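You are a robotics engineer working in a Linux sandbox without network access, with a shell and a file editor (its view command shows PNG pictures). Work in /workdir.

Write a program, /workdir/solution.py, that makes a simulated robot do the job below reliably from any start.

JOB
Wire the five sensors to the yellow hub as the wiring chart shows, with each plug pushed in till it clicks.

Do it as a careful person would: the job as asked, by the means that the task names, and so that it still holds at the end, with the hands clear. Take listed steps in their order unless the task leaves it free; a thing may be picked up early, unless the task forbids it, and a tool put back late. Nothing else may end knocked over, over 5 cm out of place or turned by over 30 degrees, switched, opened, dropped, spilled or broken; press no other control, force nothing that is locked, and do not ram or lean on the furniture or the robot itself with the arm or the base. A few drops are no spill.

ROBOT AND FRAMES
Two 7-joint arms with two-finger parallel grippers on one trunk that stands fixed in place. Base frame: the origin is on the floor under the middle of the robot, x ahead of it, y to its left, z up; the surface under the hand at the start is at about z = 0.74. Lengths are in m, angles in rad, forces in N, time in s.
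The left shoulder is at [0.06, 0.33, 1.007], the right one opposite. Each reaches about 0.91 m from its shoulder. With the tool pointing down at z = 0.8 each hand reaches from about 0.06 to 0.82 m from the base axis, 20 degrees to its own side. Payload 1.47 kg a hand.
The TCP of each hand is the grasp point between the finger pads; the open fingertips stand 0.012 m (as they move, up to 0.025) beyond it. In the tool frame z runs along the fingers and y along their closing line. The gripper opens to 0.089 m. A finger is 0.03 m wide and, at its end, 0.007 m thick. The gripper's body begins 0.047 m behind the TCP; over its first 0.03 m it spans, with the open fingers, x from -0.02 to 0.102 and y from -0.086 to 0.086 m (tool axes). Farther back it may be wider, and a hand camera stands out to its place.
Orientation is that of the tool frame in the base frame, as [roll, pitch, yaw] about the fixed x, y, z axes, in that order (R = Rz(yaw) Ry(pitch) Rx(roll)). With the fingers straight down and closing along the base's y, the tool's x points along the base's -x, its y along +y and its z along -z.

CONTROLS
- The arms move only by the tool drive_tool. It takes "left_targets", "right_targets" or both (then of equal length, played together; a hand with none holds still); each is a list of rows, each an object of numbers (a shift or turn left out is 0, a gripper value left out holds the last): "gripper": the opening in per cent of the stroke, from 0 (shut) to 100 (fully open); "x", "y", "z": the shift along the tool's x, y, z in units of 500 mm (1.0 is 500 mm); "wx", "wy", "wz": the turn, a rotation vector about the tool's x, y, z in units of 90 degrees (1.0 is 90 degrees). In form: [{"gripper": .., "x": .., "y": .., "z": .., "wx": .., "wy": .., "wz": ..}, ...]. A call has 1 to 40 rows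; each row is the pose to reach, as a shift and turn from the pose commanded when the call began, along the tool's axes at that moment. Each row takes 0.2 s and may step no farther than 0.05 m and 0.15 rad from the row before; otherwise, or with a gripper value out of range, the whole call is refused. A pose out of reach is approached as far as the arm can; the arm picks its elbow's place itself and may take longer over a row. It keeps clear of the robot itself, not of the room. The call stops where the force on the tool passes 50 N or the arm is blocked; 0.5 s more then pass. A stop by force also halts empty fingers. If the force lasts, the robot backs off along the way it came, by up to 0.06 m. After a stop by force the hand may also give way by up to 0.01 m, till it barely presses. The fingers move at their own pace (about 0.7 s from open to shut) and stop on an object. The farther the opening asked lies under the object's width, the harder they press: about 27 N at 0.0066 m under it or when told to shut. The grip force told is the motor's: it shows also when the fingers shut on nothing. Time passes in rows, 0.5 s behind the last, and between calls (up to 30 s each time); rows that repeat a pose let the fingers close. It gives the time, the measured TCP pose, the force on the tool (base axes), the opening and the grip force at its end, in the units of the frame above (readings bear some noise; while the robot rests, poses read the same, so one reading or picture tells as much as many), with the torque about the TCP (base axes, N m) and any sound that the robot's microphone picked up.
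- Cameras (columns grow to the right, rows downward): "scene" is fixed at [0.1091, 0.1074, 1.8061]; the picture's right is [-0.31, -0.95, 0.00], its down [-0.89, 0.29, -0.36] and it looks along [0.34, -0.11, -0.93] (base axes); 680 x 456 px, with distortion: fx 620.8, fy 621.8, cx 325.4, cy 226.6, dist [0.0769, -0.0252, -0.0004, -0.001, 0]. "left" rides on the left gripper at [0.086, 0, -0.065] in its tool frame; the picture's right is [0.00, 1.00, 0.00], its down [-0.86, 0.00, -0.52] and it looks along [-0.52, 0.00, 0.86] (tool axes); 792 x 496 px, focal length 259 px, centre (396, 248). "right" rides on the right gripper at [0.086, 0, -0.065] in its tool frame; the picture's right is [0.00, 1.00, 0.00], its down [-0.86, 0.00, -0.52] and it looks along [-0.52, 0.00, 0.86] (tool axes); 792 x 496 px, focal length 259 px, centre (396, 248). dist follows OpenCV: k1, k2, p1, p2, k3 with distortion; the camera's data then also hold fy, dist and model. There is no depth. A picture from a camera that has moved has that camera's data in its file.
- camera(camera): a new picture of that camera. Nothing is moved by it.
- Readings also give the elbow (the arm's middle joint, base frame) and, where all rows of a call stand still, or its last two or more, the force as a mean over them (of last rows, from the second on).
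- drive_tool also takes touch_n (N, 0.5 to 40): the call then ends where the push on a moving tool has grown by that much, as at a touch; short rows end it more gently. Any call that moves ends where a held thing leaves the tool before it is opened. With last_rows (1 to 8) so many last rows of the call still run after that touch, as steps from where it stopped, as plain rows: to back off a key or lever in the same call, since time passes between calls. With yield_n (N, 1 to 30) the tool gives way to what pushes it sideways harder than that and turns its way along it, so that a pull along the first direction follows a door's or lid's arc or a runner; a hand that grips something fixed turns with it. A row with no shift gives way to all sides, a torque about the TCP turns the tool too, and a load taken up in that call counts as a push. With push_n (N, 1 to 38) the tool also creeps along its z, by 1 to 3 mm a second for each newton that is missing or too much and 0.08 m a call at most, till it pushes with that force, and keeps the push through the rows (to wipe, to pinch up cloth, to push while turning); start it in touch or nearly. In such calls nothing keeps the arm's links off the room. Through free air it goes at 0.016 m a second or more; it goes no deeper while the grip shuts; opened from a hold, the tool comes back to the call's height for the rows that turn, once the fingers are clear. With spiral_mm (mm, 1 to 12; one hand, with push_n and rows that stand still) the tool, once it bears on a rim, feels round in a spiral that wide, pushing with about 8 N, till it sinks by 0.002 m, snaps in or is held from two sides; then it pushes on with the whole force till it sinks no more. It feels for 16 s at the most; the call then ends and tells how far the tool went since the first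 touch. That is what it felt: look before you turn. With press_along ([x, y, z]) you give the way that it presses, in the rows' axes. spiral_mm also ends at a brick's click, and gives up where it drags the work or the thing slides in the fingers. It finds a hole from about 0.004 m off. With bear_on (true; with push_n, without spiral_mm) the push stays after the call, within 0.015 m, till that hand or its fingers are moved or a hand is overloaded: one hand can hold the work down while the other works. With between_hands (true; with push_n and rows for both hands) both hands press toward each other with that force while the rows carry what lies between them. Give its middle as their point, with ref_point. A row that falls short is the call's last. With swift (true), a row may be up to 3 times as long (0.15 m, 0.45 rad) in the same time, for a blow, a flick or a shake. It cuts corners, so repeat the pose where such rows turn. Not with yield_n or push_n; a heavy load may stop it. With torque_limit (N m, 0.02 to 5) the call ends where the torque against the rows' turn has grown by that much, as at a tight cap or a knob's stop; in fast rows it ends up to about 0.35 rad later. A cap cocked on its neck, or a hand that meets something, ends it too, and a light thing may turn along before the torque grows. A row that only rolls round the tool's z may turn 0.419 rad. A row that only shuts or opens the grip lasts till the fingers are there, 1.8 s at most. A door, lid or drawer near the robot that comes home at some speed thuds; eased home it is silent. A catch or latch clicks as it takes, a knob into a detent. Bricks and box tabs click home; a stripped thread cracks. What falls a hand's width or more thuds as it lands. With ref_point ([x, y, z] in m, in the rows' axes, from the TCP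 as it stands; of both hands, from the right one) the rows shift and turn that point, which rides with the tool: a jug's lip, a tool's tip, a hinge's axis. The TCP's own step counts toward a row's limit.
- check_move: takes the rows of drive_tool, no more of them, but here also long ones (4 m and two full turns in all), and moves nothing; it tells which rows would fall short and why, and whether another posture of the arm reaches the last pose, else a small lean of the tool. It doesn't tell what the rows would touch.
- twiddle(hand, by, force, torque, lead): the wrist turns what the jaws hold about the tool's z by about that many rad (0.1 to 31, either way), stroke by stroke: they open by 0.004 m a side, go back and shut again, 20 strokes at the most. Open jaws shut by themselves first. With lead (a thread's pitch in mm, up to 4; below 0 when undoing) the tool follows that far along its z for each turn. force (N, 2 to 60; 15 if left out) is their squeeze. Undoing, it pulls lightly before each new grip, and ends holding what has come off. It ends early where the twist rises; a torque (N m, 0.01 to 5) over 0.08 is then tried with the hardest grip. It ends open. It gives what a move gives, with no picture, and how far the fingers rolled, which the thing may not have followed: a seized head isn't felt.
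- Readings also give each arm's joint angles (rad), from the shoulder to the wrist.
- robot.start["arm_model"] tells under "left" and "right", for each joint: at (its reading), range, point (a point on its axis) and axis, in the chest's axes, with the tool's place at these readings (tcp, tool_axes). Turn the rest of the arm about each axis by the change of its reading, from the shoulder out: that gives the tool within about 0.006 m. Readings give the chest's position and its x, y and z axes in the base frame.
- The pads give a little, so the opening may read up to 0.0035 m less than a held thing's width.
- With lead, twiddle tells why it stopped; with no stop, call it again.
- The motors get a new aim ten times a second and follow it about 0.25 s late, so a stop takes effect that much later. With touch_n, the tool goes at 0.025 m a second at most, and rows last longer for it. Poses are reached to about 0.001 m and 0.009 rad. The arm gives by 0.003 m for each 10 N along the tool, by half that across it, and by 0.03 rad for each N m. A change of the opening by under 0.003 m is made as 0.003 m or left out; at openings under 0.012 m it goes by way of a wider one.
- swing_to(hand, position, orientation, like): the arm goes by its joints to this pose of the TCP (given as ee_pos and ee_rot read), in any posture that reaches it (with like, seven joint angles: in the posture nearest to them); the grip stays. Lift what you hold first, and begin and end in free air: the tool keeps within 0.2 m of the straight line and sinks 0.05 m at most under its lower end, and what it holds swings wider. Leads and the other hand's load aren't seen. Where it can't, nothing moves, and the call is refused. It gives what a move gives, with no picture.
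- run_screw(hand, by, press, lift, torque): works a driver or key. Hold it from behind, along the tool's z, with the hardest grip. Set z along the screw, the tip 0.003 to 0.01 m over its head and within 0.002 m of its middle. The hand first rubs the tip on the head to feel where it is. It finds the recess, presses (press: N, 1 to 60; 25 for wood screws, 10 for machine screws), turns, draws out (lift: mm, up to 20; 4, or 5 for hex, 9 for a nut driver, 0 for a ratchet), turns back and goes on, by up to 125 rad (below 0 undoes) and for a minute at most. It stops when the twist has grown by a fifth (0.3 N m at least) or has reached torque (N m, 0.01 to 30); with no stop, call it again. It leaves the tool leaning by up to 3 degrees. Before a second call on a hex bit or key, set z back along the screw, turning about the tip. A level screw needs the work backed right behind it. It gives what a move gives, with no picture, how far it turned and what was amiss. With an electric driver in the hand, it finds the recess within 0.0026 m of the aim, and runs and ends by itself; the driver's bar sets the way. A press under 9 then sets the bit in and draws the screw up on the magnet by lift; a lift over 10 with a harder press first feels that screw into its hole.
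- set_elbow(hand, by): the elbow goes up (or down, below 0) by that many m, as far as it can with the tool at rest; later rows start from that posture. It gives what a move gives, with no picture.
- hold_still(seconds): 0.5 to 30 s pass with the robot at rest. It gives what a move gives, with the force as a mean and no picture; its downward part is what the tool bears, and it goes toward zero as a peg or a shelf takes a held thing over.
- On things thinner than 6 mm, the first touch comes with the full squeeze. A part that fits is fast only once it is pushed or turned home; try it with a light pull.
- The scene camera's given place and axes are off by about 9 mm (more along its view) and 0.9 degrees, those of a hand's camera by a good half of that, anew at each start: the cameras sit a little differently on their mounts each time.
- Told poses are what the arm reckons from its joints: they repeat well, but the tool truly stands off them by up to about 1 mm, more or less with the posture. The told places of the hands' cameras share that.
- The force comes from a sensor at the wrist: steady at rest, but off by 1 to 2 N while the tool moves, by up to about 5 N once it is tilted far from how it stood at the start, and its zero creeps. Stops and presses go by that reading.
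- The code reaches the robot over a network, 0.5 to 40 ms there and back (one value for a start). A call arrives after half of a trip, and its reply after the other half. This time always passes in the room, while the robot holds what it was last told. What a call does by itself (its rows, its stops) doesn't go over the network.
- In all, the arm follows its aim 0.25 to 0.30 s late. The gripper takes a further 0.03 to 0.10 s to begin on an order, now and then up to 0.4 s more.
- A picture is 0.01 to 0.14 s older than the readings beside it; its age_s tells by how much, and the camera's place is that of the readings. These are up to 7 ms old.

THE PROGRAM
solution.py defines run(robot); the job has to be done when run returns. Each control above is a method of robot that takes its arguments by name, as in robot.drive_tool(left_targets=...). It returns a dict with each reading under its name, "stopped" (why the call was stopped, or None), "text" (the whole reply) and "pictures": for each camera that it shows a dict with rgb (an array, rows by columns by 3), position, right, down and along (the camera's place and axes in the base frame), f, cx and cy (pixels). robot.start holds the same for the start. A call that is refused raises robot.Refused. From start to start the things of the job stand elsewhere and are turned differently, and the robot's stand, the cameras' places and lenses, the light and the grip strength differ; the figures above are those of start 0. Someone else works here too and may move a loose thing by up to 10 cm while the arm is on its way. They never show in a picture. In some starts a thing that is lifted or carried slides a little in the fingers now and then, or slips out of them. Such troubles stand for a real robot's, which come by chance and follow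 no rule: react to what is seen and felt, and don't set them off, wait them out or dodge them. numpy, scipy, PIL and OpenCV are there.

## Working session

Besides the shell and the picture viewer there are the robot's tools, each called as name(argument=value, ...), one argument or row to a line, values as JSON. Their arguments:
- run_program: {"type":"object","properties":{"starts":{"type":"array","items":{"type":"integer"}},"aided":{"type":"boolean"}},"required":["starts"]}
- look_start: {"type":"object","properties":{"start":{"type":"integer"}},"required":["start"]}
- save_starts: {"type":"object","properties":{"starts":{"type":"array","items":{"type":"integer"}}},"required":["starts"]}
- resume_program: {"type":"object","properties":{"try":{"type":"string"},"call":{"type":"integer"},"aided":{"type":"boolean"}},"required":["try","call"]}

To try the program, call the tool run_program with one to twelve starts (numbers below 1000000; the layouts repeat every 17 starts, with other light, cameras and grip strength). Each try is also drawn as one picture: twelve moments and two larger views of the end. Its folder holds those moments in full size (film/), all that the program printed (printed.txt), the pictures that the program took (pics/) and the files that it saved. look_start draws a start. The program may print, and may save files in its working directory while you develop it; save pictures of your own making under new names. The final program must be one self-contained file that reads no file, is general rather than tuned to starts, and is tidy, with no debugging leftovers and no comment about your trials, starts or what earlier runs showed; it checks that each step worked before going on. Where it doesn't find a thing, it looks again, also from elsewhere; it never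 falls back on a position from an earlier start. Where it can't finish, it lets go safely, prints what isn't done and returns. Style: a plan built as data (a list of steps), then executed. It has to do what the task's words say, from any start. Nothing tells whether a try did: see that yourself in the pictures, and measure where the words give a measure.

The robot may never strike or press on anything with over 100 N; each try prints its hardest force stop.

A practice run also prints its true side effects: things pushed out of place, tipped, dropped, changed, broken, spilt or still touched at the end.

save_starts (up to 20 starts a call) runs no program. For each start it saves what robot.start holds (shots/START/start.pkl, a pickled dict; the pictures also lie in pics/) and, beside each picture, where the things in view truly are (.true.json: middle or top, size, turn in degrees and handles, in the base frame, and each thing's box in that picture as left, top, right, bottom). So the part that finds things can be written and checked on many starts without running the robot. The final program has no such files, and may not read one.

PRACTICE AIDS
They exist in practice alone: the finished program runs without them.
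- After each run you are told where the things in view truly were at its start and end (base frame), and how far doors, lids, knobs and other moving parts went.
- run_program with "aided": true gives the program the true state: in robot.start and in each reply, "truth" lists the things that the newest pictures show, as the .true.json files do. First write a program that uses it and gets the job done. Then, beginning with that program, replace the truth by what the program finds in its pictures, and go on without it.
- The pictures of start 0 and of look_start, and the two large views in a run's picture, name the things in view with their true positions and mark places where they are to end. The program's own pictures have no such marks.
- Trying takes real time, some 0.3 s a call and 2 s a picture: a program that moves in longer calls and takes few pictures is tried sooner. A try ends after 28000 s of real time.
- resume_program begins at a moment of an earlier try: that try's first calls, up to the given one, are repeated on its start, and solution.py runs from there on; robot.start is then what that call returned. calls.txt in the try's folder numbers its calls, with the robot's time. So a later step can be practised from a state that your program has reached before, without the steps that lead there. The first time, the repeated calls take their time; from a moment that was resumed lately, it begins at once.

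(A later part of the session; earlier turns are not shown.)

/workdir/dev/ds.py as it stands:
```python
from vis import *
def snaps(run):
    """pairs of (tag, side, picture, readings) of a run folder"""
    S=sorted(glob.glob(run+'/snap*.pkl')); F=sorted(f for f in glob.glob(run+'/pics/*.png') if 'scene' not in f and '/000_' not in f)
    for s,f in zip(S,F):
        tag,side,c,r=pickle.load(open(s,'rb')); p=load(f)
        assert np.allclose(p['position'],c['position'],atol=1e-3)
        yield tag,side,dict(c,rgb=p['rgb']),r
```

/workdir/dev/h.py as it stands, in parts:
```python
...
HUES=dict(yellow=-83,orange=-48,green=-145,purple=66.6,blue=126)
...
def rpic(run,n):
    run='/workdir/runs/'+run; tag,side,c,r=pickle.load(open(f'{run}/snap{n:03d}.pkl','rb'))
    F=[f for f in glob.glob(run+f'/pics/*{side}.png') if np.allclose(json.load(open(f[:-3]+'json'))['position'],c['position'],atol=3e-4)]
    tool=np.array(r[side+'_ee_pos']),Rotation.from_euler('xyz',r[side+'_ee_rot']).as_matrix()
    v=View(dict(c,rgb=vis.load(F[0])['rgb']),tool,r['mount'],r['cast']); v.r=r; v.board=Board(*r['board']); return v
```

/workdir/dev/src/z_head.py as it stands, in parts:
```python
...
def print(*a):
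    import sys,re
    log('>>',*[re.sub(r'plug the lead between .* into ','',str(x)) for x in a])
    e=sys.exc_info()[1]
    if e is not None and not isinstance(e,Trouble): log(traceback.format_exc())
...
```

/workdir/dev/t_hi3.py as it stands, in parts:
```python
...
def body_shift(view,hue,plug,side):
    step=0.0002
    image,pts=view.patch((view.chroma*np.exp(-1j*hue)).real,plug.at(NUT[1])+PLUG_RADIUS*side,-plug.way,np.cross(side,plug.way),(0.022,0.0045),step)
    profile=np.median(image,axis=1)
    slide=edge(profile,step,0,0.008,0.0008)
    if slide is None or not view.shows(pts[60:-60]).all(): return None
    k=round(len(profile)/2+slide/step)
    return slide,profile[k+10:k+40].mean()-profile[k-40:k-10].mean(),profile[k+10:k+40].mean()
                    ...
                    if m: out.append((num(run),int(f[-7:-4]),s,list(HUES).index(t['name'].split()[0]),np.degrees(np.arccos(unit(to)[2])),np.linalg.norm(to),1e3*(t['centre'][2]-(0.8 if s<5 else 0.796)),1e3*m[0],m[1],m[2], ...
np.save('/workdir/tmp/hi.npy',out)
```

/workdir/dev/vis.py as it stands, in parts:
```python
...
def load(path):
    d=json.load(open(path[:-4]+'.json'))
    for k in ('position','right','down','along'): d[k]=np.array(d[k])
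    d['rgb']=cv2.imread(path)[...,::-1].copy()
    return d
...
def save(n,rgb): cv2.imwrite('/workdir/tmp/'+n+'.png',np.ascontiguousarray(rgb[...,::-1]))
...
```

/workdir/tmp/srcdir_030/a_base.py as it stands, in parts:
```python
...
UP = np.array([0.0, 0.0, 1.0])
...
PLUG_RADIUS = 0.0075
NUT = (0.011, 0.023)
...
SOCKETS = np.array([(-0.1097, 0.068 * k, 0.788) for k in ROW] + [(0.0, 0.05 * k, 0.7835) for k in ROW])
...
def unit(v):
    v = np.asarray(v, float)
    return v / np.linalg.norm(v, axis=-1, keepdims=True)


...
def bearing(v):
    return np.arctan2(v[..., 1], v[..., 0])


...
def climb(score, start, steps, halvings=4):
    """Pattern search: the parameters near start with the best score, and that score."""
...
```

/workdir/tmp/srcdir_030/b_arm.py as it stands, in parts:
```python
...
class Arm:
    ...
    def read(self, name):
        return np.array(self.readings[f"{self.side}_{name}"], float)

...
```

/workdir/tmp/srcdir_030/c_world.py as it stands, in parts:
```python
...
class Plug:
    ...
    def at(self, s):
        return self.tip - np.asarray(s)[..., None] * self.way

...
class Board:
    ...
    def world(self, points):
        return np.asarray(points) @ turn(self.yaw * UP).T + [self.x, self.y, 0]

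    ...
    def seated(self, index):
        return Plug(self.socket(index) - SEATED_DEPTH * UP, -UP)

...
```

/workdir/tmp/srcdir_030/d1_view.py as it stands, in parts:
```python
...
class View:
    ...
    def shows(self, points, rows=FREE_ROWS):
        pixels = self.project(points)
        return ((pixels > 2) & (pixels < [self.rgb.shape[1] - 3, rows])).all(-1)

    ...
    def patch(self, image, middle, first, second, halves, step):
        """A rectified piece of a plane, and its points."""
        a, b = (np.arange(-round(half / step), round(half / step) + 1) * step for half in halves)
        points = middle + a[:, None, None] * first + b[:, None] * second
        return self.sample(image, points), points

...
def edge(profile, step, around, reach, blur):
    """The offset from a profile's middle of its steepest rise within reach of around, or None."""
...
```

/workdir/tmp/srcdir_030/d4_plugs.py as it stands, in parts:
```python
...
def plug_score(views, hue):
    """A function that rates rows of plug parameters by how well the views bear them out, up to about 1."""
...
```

View /workdir/tmp/a.png

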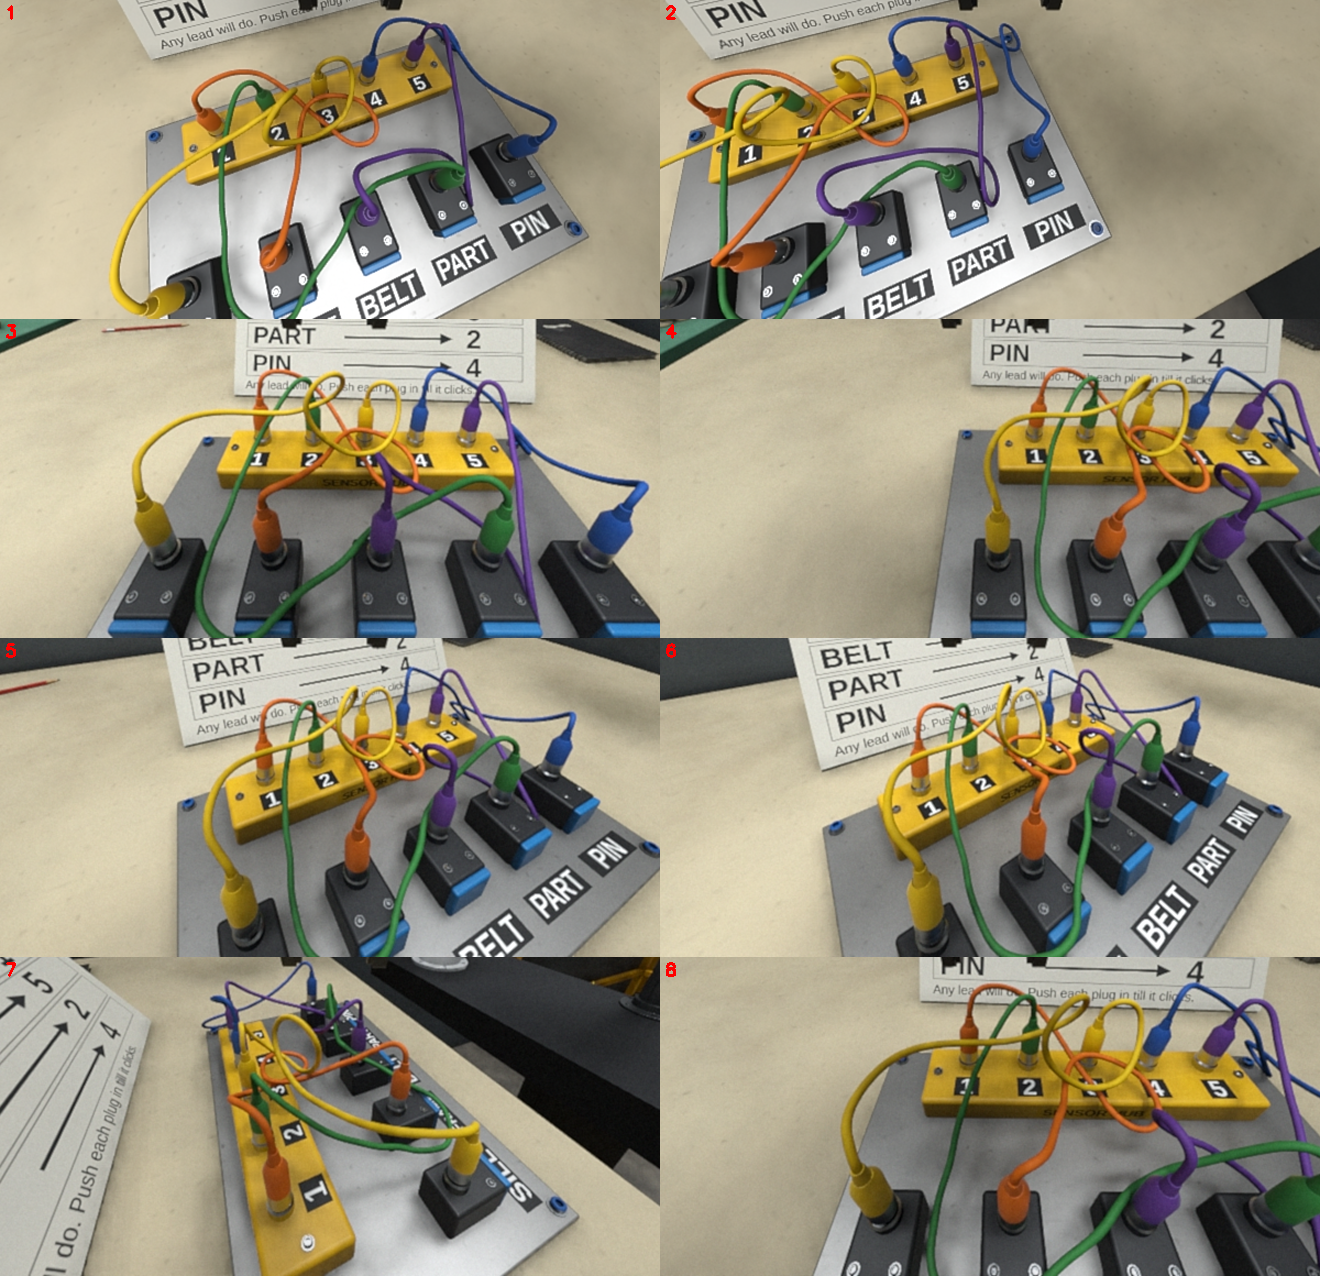

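```bash
cd /workdir/dev; cat > t_hi4.py <<'E'
from h import *
exec(open('t_hi3.py').read().split('out=[]')[0].split('\n',1)[1])
for run in ('032_start357','033_start371'):
    V=[rpic(run,k) for k in range(1,15)]; B=V[0].board; T={}
    for v in V:
        for t in v.r['truth']:
            if t['name'].endswith('plug'):
                s=int(np.linalg.norm(B.world(SOCKETS+0.0125*UP)-t['centre'],axis=1).argmin()); T[s]=t
    print(run,'true',[(round(1e3*(T[s]['centre'][2]-(0.8 if s<5 else 0.796))),T[s]['tilt'],T[s]['name'][:2]) for s in range(10)])
    M=np.full((14,10),np.nan); W=M.copy()
    for k,v in enumerate(V):
        row=''
        for s in range(10):
            p=B.seated(s); to=v.place-p.at(NUT[1]); m=body_shift(v,np.radians(HUES[T[s]['name'].split()[0]]),p,unit(to*[1,1,0]))
            a=np.degrees(np.arccos(unit(to)[2]))
            row+=f" {m[0]*1e3:4.1f}({a:2.0f},{m[1]:3.1f})" if m else ' '*13
            if m and m[1]>0.35 and a>32: M[k,s]=m[0]*1e3
        print(f'{k+1:2d}',row)
    print(np.nanmedian(M,0).round(1))
E
python3 t_hi4.py
```

```text
032_start357 true [(3, 2, 'ye'), (0, 2, 'or'), (0, 0, 'pu'), (0, 1, 'gr'), (0, 3, 'bl'), (0, 3, 'or'), (0, 0, 'gr'), (0, 0, 'ye'), (0, 1, 'bl'), (0, 1, 'pu')]
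 1   5.5(25,1.2)  0.4(10,0.4)  7.4( 6,0.2) -1.9(21,0.6) -2.3(33,0.6) -0.7(27,0.5)              -1.0(23,0.7)  1.9(27,0.9)  1.0(33,1.0)
 2   3.8(43,1.4)  1.1(33,1.0) -1.3(21,0.5)  3.6(10,0.3) -2.3(14,0.3) -2.1(44,0.4) -0.3(39,0.6)  1.8(35,0.9)  1.3(31,1.1)  2.4(31,0.9)
 3   3.8(40,1.1) -2.1(32,0.9) -2.8(31,0.6) -2.2(39,0.8) -3.2(48,0.6)  1.0(51,0.6) -0.6(50,0.4)  3.0(50,1.0) -1.0(52,1.0) -1.1(54,1.1)
 4   6.0(25,1.1) -2.4(31,1.1) -1.5(41,0.7) -1.3(50,0.8)               0.4(46,0.6) -0.2(48,0.5)  2.4(51,1.1) -0.6(55,1.3) -0.8(58,1.2)
 5   4.0(26,1.1) -4.5(31,1.0) -2.3(41,0.7) -1.9(51,0.8) -2.5(58,0.7) -1.0(48,0.7) -1.3(49,0.6)  2.0(52,0.9) -1.5(56,1.3) -1.2(59,1.1)
 6   2.5(29,1.3) -3.4(38,1.0) -2.2(48,0.7) -1.9(56,0.8) -2.4(62,0.7) -1.1(51,0.5) -0.9(54,0.5)  1.1(57,0.8)  7.1(60,0.9) -1.6(63,1.1)
 7   3.5(38,1.2)  0.1(46,0.9) -0.7(53,1.0) -0.8(59,0.8) -1.2(64,0.6)  0.7(30,0.3)  0.9(40,0.1) -1.1(48,0.4)  0.6(55,0.5) -1.9(59,0.2)
 8   5.0(24,1.0) -5.1(17,0.7) -1.9(29,0.7) -2.0(43,0.8)              -0.2(43,0.6) -0.2(43,0.5)  1.5(46,1.1) -0.8(50,1.2) -1.0(54,1.3)
 9   4.7(47,1.4)  0.8(38,1.1) -0.2(31,0.6) -0.1(33,0.7) -1.3(41,0.6) -0.4(54,0.2)  0.6(51,0.4)  3.9(50,1.2)  0.5(50,1.2)  0.5(52,1.1)
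10                0.3(49,1.1) -0.6(40,0.7)  0.6(30,0.9) -0.1(25,0.5) -1.5(57,0.2)  0.1(54,0.6)  0.7(51,0.9)  0.5(48,1.1)  1.3(46,1.0)
11   4.1(57,1.4)  0.7(50,1.1)  0.2(41,0.7)  1.8(32,0.8)  0.6(28,0.5) -0.2(59,0.5)  0.3(56,0.6)  1.2(52,0.7)  1.1(50,1.1)  1.7(48,1.1)
12   1.3(67,0.9)  1.8(62,1.0)  0.9(56,0.4)  1.4(47,0.8)  3.6(36,0.6)  0.7(64,0.5)               2.0(55,1.0)  2.1(49,1.4)  3.6(41,1.3)
13   4.7(64,1.1)               2.7(53,1.2)  1.3(45,0.7)  2.7(37,0.8)               0.2(55,-0.1) -5.1(49,0.4)  3.5(41,0.2)  4.9(31,1.2)
14   3.6(52,1.3)  0.5(42,1.1) -0.1(28,0.7)  2.6(17,0.6) -1.6(25,0.6) -1.0(54,0.4) -0.3(49,0.6)  1.1(46,1.2)  0.9(43,1.0)  1.2(43,1.1)
[ 3.8  0.5 -0.6 -1.3 -1.8 -0.2 -0.2  1.5  0.5  0.5]
033_start371 true [(0, 0, 'ye'), (3, 1, 'or'), (0, 1, 'pu'), (0, 3, 'gr'), (0, 0, 'bl'), (0, 0, 'or'), (0, 1, 'gr'), (0, 2, 'ye'), (0, 3, 'bl'), (0, 0, 'pu')]
 1   0.6(25,1.0)  7.3(13,0.0)  1.1(13,0.4) -1.2(25,0.7) -0.7(37,0.6) -0.5(35,0.7) -0.2(33,0.3) -1.1(33,0.8)  1.7(36,1.3)  0.4(41,1.2)
 2  -0.8(45,1.5) -1.7(36,0.8) -0.4(26,0.7)  2.1(19,0.6)  0.7(23,0.6)              -0.6(44,0.5)  0.8(41,1.2)  1.5(39,1.0)  1.3(39,1.1)
 3  -1.4(39,1.4)  1.2(31,0.9) -1.5(31,0.6) -0.1(38,0.8) -0.8(48,0.7) -1.0(50,0.7) -0.4(49,0.5) -0.6(49,1.2)  0.8(51,1.2)  0.1(54,1.1)
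 4   1.6(24,1.0)  2.1(31,1.1)  0.1(41,0.7) -0.0(50,0.8)               0.1(45,0.5)  1.0(48,0.5)               1.0(54,1.4)  0.7(58,1.2)
 5  -3.3(26,1.1)  0.4(31,1.0) -0.9(41,0.7) -0.4(50,0.8) -0.7(57,0.7) -1.3(47,0.6) -0.6(49,0.5) -0.4(52,0.9)  0.1(55,1.4) -0.2(59,1.1)
 6  -3.2(29,1.5) -5.3(44,0.9)  0.1(54,0.6) -4.2(61,0.4)  4.1(66,0.3) -0.9(43,0.5) -0.1(50,0.4)  0.4(56,0.9)  1.1(60,1.1)  1.1(64,1.4)
 7                4.6(42,1.3)  0.4(52,0.6)              -0.3(63,0.7) -0.7(34,0.4)  0.2(43,0.4)  5.4(50,0.8)  1.3(56,1.1)  2.4(60,1.3)
 8  -1.9(23,0.9) -0.9(16,0.6) -0.0(29,0.2) -1.2(43,0.8)              -0.4(42,0.6) -0.8(42,0.5)  0.2(45,1.0)  0.6(50,1.2) -0.8(54,1.4)
 9  -0.6(48,1.5)  6.3(39,1.1)  0.5(32,0.6)  1.2(33,0.7)  0.1(40,0.7)  2.0(54,0.2) -0.2(52,0.6) -0.3(50,0.9)  1.2(50,1.3)  1.0(51,1.0)
10                                          3.5(24,0.8)  0.3(26,0.5)  3.1(54,-0.6) -0.6(51,0.5)  0.3(47,1.2)  1.1(45,1.1)  1.1(45,1.1)
11  -1.4(67,1.3)  2.6(62,0.9) -0.6(55,0.7)  1.7(45,0.8)  1.0(33,0.5) -1.0(67,0.6) -1.7(64,0.6) -0.4(61,0.8)  0.2(57,1.3)  2.6(54,0.4)
12  -0.8(61,0.4)  1.8(55,-0.0) -6.7(46,0.8)  2.5(35,0.7)  1.7(19,0.4)  5.7(58,0.2)  5.6(54,0.7)  1.2(49,0.6)  1.7(42,1.1)  3.3(35,1.2)
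13                2.1(52,0.1)               2.1(34,0.9) -1.7(22,0.6)  0.5(55,0.4)  0.0(49,-0.2)  1.3(43,0.7) -0.4(35,0.5)  5.4(25,1.0)
14               -7.5(43,0.9)  0.5(29,0.7)  6.9(18,0.5)  0.9(25,0.6)  3.4(54,-0.1)  0.0(50,0.5)  0.7(46,1.1)  1.7(44,1.1)  1.3(43,1.1)
[-0.8  0.5 -0.3 -0.  -0.5 -0.7 -0.3  0.3  1.1  1.1]
```

```bash
cd /workdir/dev; cat > t_hi5.py <<'E'
from h import *
def rise(views,hue,seated):
    like=plug_score(views,hue)
    def score(p):
        way=unit(-UP-p*[1,1,0]/0.03); mid=seated.at(0.033)+p
        return like(np.column_stack([mid,bearing(way),np.arcsin(way[:,2])]))
    best,m=climb(score,[0,0,0.0015],[0.001]*3,3)
    return best[2]*1e3,m
D={}
for run in ('032_start357','033_start371'):
    V=[rpic(run,k) for k in range(1,15)]; B=V[0].board; T={}
    for v in V:
        for t in v.r['truth']:
            if t['name'].endswith('plug'):
                s=int(np.linalg.norm(B.world(SOCKETS+0.0125*UP)-t['centre'],axis=1).argmin()); T[s]=t
    D[run]=V,B,T
if __name__=='__main__':
  for run,(V,B,T) in D.items():
    print(run,[round(1e3*(T[s]['centre'][2]-(0.8 if s<5 else 0.796))) for s in range(10)])
    for S in ((1,2),(3,4),(9,10),(4,10),(5,11),(6,12),(7,13),(1,2,4,10),(1,2,5,11),(1,2,6,12),(1,2,7,13),(3,7,13),(3,9,6,12),(3,4,9,10),range(1,15)):
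        R=np.array([rise([V[k-1] for k in S if V[k-1].shows(B.seated(s).middle)] or V[:1],np.radians(HUES[T[s]['name'].split()[0]]),B.seated(s)) for s in range(10)])
        print(f'{str(S):16s}',np.round(R[:,0],1),np.round(R[:,1],1))
E
time python3 t_hi5.py
```

```text
032_start357 [3, 0, 0, 0, 0, 0, 0, 0, 0, 0]
(1, 2)           [ 1.2 -4.9  3.   0.  -5.1 -3.6  4.6 -0.5  4.1  3.8] [0.8 0.7 0.5 0.4 0.6 0.5 0.4 0.4 0.6 0.6]
(3, 4)           [ 1.8  0.  -1.8 -1.1 -2.4 -1.1  9.9  3.6  1.2  0.5] [0.8 0.8 0.8 0.8 0.8 0.5 0.3 0.7 0.6 0.7]
(9, 10)          [ 2.8 -1.5 -3.1 -2.1 -1.1 -3.9  2.6  2.4  0.2  1.2] [0.9 0.8 0.8 0.8 0.8 0.4 0.5 0.5 0.7 0.7]
(4, 10)          [ -8.6  -0.2  -1.5  -1.  -14.3  -2.6   3.5   1.8   1.4   1.8] [0.8 0.8 0.8 0.8 0.8 0.4 0.4 0.5 0.6 0.7]
(5, 11)          [ 0.6 -0.6 -1.   0.  -0.2 -3.3  5.3  1.5  2.6  2.1] [0.8 0.8 0.8 0.7 0.7 0.4 0.4 0.5 0.6 0.6]
(6, 12)          [ 0.2 -0.4 -1.  -0.4 -0.9 -2.   0.6  1.1  4.8  2.8] [0.6 0.6 0.6 0.7 0.7 0.6 0.4 0.4 0.5 0.6]
(7, 13)          [ 4.1  2.5  1.5  0.5 -0.6  1.8  0.2 -1.1  3.6  0.1] [0.7 0.6 0.7 0.7 0.5 0.5 0.2 0.2 0.5 0.5]
(1, 2, 4, 10)    [ 1.8 -0.2 -0.9 -1.3 -2.3 -2.5  3.9  1.6  2.3  1.7] [0.8 0.7 0.6 0.6 0.6 0.4 0.4 0.5 0.6 0.6]
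(1, 2, 5, 11)    [ 1.  -0.9 -0.2 -0.1 -1.1 -2.3  3.   1.4  3.5  3.6] [0.8 0.7 0.6 0.6 0.6 0.4 0.4 0.5 0.6 0.6]
(1, 2, 6, 12)    [ 1.2 -0.8 -1.1  0.   0.5 -0.8  1.2  1.6  4.4  4.1] [0.7 0.6 0.5 0.6 0.6 0.5 0.3 0.4 0.6 0.6]
(1, 2, 7, 13)    [ 3.   0.   0.1  1.   0.   1.3  1.8 -0.5  4.9  4.2] [0.7 0.6 0.5 0.5 0.5 0.5 0.3 0.3 0.6 0.6]
(3, 7, 13)       [ 2.9  0.2 -0.2 -0.2 -0.6  0.4  0.2  4.2  1.9  1.4] [0.7 0.6 0.7 0.7 0.6 0.5 0.2 0.3 0.5 0.5]
(3, 9, 6, 12)    [ 2.1 -0.2 -1.1 -0.2  0.2 -1.9  2.5  3.   2.4  2.6] [0.7 0.7 0.7 0.7 0.7 0.5 0.3 0.5 0.6 0.6]
(3, 4, 9, 10)    [ 2.8 -0.1 -1.6 -1.2 -1.9 -2.4  4.5  2.6  1.1  1.4] [0.8 0.8 0.8 0.8 0.7 0.5 0.4 0.6 0.7 0.7]
range(1, 15)     [ 2.3 -0.4 -1.  -0.2  0.2 -1.5  2.9  2.4  2.8  2.4] [0.7 0.7 0.7 0.7 0.6 0.5 0.3 0.5 0.6 0.6]
033_start371 [0, 3, 0, 0, 0, 0, 0, 0, 0, 0]
(1, 2)           [-1.5  0.   0.6 -0.4 -2.5  1.1  3.8  3.1  3.3  5.2] [0.7 0.5 0.6 0.7 0.7 0.6 0.4 0.3 0.7 0.6]
(3, 4)           [-3.3  2.3 -1.5 -0.6 -5.3 -1.   8.6 -2.9  2.1  0.5] [0.7 0.7 0.6 0.8 0.9 0.7 0.4 0.4 0.7 0.7]
(9, 10)          [-3.8 -3.3 -3.3 -1.4 -3.3  3.6  8.8 -7.4  2.1  0.6] [0.8 0.8 0.7 0.8 0.8 0.7 0.4 0.3 0.7 0.7]
(4, 10)          [-12.1  -5.1   0.    0.2 -12.9   3.8   5.   -2.1   2.5   2.6] [0.7 0.8 0.6 0.8 0.8 0.6 0.5 0.4 0.7 0.7]
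(5, 11)          [-3.8  2.3 -1.1  0.2  0.5 -3.1  3.4 -1.8  1.9  2.4] [0.6 0.6 0.6 0.8 0.7 0.6 0.5 0.4 0.7 0.6]
(6, 12)          [-2.6  3.  -0.1  0.5  0.4 -3.3  8.1  1.8  1.4 -0.1] [0.5 0.4 0.6 0.5 0.4 0.6 0.4 0.3 0.4 0.4]
(7, 13)          [-26.5   5.4   3.3   1.8  -0.4  -4.8   0.5   6.6   1.6   4.9] [0.6 0.4 0.4 0.5 0.5 0.6 0.3 0.2 0.4 0.5]
(1, 2, 4, 10)    [-1.2  3.4  0.   0.2 -1.8  1.4  5.  -1.6  2.5  3. ] [0.6 0.5 0.6 0.8 0.7 0.6 0.4 0.3 0.7 0.6]
(1, 2, 5, 11)    [-2.8  2.4 -0.8  0.1  0.  -3.   3.4  1.4  2.1  2.8] [0.6 0.5 0.6 0.7 0.7 0.6 0.4 0.3 0.7 0.6]
(1, 2, 6, 12)    [-2.6  1.8 -0.4  0.9  0.4 -1.8  6.2  4.9  1.5  3.9] [0.6 0.4 0.6 0.6 0.5 0.5 0.4 0.3 0.5 0.5]
(1, 2, 7, 13)    [-1.5  4.1 -0.2  1.5  1.  -1.8  1.2  6.1  2.9  3.9] [0.6 0.4 0.5 0.6 0.6 0.6 0.3 0.3 0.5 0.5]
(3, 7, 13)       [-1.5  2.5 -1.4  0.8  0.8 -2.3  0.4  2.   1.6  2.8] [0.6 0.4 0.5 0.6 0.6 0.6 0.3 0.2 0.5 0.5]
(3, 9, 6, 12)    [-3.3  5.8 -0.5  0.4  0.1 -1.5  5.9 -0.6  0.6  1.9] [0.6 0.5 0.7 0.6 0.6 0.6 0.4 0.3 0.5 0.5]
(3, 4, 9, 10)    [-2.5  2.6 -0.4  0.  -1.6  3.6  4.8 -2.1  2.5  2. ] [0.7 0.7 0.7 0.8 0.8 0.6 0.4 0.4 0.7 0.7]
range(1, 15)     [-2.8  2.8 -0.4  0.5  0.2 -1.8  4.6  0.6  2.1  2.5] [0.6 0.5 0.6 0.7 0.6 0.6 0.4 0.3 0.6 0.6]
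real	0m7.544s
user	0m7.203s
sys	0m0.531s
```

```bash
cd /workdir/dev; cat > t_hi6.py <<'E'
from t_hi5 import *
rows=[]
for run,ks in (('032_start357',(3,7,9,12)),('033_start371',(3,7,9))):
    V,B,T=D[run]
    for k in ks:
        v=V[k-1]; row=[]
        for s in range(10):
            p=B.seated(s); side=unit((v.place-p.tip)*[1,1,0])
            im=np.dstack([v.patch(v.rgb[...,c],p.at(0.023)+PLUG_RADIUS*side,-UP,np.cross(UP,side),(0.024,0.016),0.00025)[0] for c in range(3)])
            im=u8(im*1.2); im[96,:12]=im[96+48,:12]=(255,0,0); row.append(im)
        rows.append(np.hstack(row))
vis.save('a',np.vstack(rows))
E
python3 t_hi6.py
```

```text
(no output)
```

View /workdir/tmp/a.png

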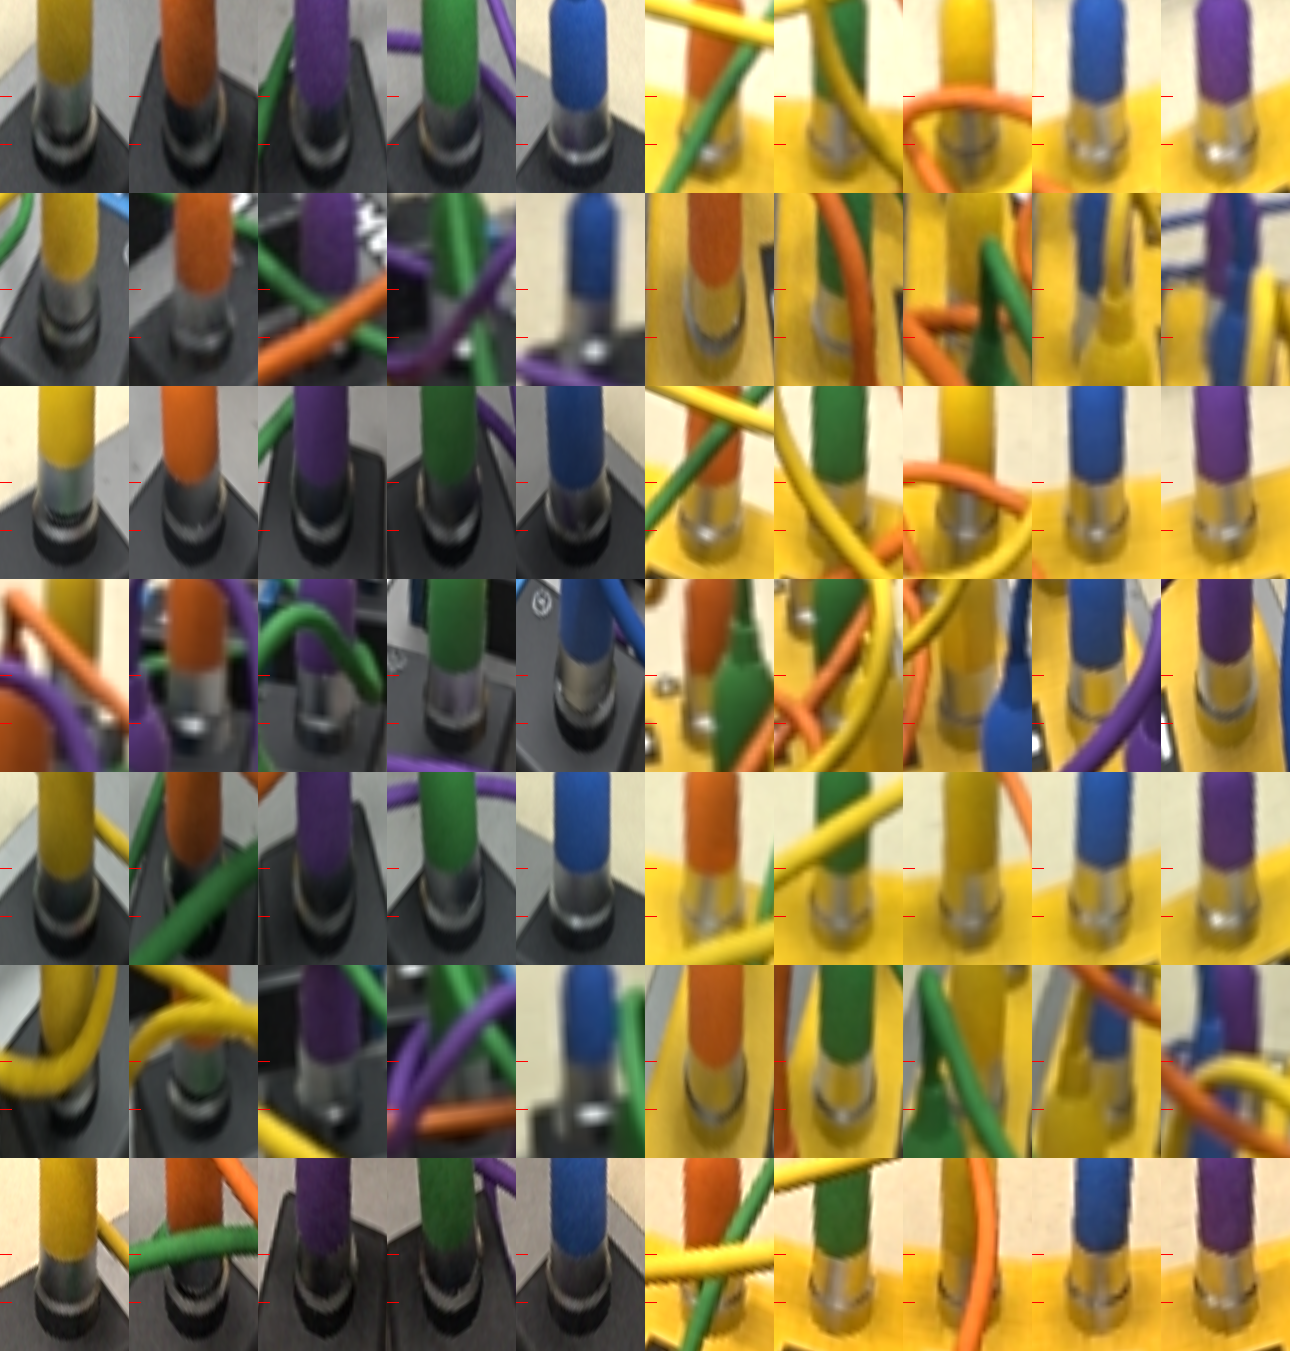

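```bash
cd /workdir/dev; cat > t_hi7.py <<'E'
from t_hi5 import *
import warnings; warnings.simplefilter('ignore')
def body_start(view,hue,plug,side,reach,width=0.0045):
    step=0.0002
    image,pts=view.patch((view.chroma*np.exp(-1j*hue)).real,plug.at(NUT[1])+PLUG_RADIUS*side,-plug.way,np.cross(side,plug.way),(0.022,width),step)
    profile=np.median(image,axis=1)
    slide=edge(profile,step,0,reach,0.0008)
    if slide is None or not view.shows(pts[60:-60]).all(): return np.nan
    k=round(len(profile)/2+slide/step)
    return slide if profile[k+10:k+40].mean()-profile[k-40:k-10].mean()>0.35 else np.nan
for run,(V,B,T) in D.items():
    print(run,[round(1e3*(T[s]['centre'][2]-(0.8 if s<5 else 0.796))) for s in range(10)])
    M=np.full((14,10),np.nan); A=M.copy()
    for k,v in enumerate(V):
        for s in range(10):
            p=B.seated(s); to=unit(v.place-p.at(NUT[1])); A[k,s]=np.hypot(*to[:2])
            if A[k,s]>0.5: M[k,s]=1e3*body_start(v,np.radians(HUES[T[s]['name'].split()[0]]),p,unit(to*[1,1,0]),0.007)
    R=M.reshape(14,2,5); R=(R-np.nanmedian(R,2,keepdims=True)).reshape(14,10)
    R2=M-np.nanmedian(M,1,keepdims=True)
    for S in ((3,4,9,10),(5,6,11,12),(3,5,9,11),(3,6,9,12),(3,4,5,9,10,11),(3,4,6,9,10,12),(3,5,7,9,11,13),(3,6,7,9,12,13),range(1,15)):
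        i=np.array(S)-1
        print(f'{str(S):22s}',np.nanmedian(R[i],0).round(1),np.nanmedian(R2[i],0).round(1),np.isfinite(R[i]).sum(0))
A=np.load('/workdir/tmp/hi.npy'); A=A[(A[:,4]>35)&(A[:,8]>0.35)]; res={}
for key in {(a[0],a[1]) for a in A}:
    m=A[(A[:,0]==key[0])&(A[:,1]==key[1])]
    if len(m)>=4:
        for a in m: res.setdefault((a[0],a[2],a[6]>=2),[]).append(a[7]-np.median(m[:,7]))
print(np.percentile([np.median(v) for k,v in res.items() if len(v)>=4 and not k[2]],[0,5,25,50,75,90,95,98,100]).round(1),[(k,round(np.median(v),1),len(v)) for k,v in res.items() if k[2]])
E
python3 t_hi7.py
```

```text
032_start357 [3, 0, 0, 0, 0, 0, 0, 0, 0, 0]
(3, 4, 9, 10)          [ 5.4  0.3 -0.3  0.  -1.1  1.1  0.   3.  -0.2 -0.2] [ 4.5 -0.6 -0.9 -0.6 -2.   1.6  0.2  3.2  0.1 -0. ] [2 4 4 3 2 2 4 4 4 4]
(5, 6, 11, 12)         [ 1.4 -0.8 -0.2  0.4 -0.1 -0.7 -0.1  1.1  0.   0.3] [ 1.3 -1.  -0.8 -0.3 -0.6 -0.3  0.2  1.5  0.   0.5] [2 4 4 4 3 4 3 4 3 4]
(3, 5, 9, 11)          [ 4.8 -0.2 -0.4  0.2 -1.   0.2 -0.1  3.3 -0.2 -0. ] [ 4.3 -0.7 -0.8 -0.5 -1.8  0.5  0.1  3.4  0.   0.1] [3 4 4 4 3 3 4 4 4 4]
(3, 6, 9, 12)          [ 4.8  0.2 -0.3  0.  -0.6 -0.1  0.   2.7 -0.1 -0.2] [ 4.3 -0.5 -0.8 -0.5 -1.2  0.7  0.4  3.1  0.1  0.1] [3 4 4 4 4 3 3 4 3 4]
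(3, 4, 5, 9, 10, 11)   [ 4.8 -0.2 -0.3  0.2 -1.   0.4 -0.1  2.9 -0.2 -0. ] [ 4.3 -0.7 -0.8 -0.6 -1.8  0.8  0.1  3.2  0.   0.1] [3 6 6 5 3 4 6 6 6 6]
(3, 4, 6, 9, 10, 12)   [ 4.8  0.2 -0.3  0.  -0.6  0.2  0.   2.3 -0.1 -0.2] [ 4.3 -0.6 -0.9 -0.6 -1.2  0.9  0.4  2.9  0.1  0.1] [3 6 6 5 4 4 5 6 5 6]
(3, 5, 7, 9, 11, 13)   [ 4.1  0.1 -0.1  0.  -0.5  0.2 -0.1  1.7 -0.1  0. ] [ 4.1 -0.3 -0.7 -0.5 -1.   0.5  0.1  1.8  0.   0.3] [5 5 6 6 5 3 4 6 5 5]
(3, 6, 7, 9, 12, 13)   [ 4.1  0.4 -0.1  0.  -0.3 -0.1  0.   1.   0.  -0. ] [ 4.1  0.  -0.6 -0.5 -0.6  0.7  0.4  1.5  0.2  0.2] [5 5 6 6 6 3 3 6 4 5]
range(1, 15)           [ 2.4 -0.5 -0.1  0.  -0.1 -0.1 -0.1  0.5 -0.1  0. ] [ 2.9 -0.3 -0.8 -0.5 -0.8  0.3  0.1  0.5  0.   0.3] [ 8 11 10 10  8  9 10 13 11 13]
033_start371 [0, 3, 0, 0, 0, 0, 0, 0, 0, 0]
(3, 4, 9, 10)          [-0.8  2.   0.   0.6 -0.2 -0.6 -0.3 -0.5  0.6  0.4] [-1.   1.7 -0.3  0.4 -0.3 -0.4 -0.3 -0.6  0.7  0.5] [2 3 3 3 2 2 4 4 4 4]
(5, 6, 11, 12)         [-1.2  0.9 -1.   0.4 -0.1 -0.9 -0.3  0.   0.6  0.7] [-1.9  0.8 -0.5  0.4  0.4 -0.9 -0.1 -0.2  0.4  1.3] [2 3 4 4 2 3 4 4 4 4]
(3, 5, 9, 11)          [-1.1  1.8 -0.6  0.7 -0.1 -0.6 -0.4 -0.1  0.7  0.5] [-1.1  2.2 -0.5  0.6 -0.3 -0.8 -0.4 -0.2  0.6  0.5] [3 4 4 4 4 3 4 4 4 4]
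(3, 6, 9, 12)          [-0.6  2.  -0.4  0.7 -0.2 -1.  -0.3 -0.4  0.7  0.6] [-1.1  1.7 -0.5  0.6 -0.3 -0.7  0.  -0.3  0.9  0.8] [3 3 4 4 2 2 4 4 4 4]
(3, 4, 5, 9, 10, 11)   [-1.1  2.  -0.3  0.6 -0.1 -0.6 -0.4 -0.3  0.6  0.4] [-1.1  1.7 -0.5  0.4 -0.3 -0.7 -0.4 -0.3  0.6  0.5] [3 5 5 5 4 4 6 6 6 6]
(3, 4, 6, 9, 10, 12)   [-0.6  2.   0.   0.6 -0.2 -0.6 -0.3 -0.5  0.6  0.5] [-1.1  1.7 -0.3  0.4 -0.3 -0.5  0.  -0.4  0.7  0.5] [3 4 5 5 2 3 6 6 6 6]
(3, 5, 7, 9, 11, 13)   [-1.7  2.  -0.3  0.6 -0.2 -0.6 -0.6  0.   0.6  0.6] [-1.2  2.7 -0.5  0.8 -0.3 -0.8 -0.2 -0.1  0.6  0.6] [4 5 5 5 5 5 5 6 6 5]
(3, 6, 7, 9, 12, 13)   [-0.8  3.3  0.   0.6 -0.3 -1.  -0.5 -0.1  0.3  0.7] [-1.8  3.   0.   0.7 -0.4 -0.7 -0.1  0.2  0.9  1.1] [4 4 5 5 3 4 5 6 6 5]
range(1, 15)           [-0.8  1.8 -0.2  0.2 -0.1 -0.6 -0.6 -0.2  0.6  0.5] [-1.2  1.7 -0.4  0.4 -0.3 -0.5 -0.2 -0.2  0.7  0.6] [ 6  8  8  9  6  9 12 14 14 13]
[-2.6 -1.3 -0.5  0.   0.2  0.5  0.7  0.9  1.9] [((np.float64(371.0), np.float64(1.0), np.True_), np.float64(1.6), 6), ((np.float64(371.0), np.float64(5.0), np.True_), np.float64(3.1), 6)]
```

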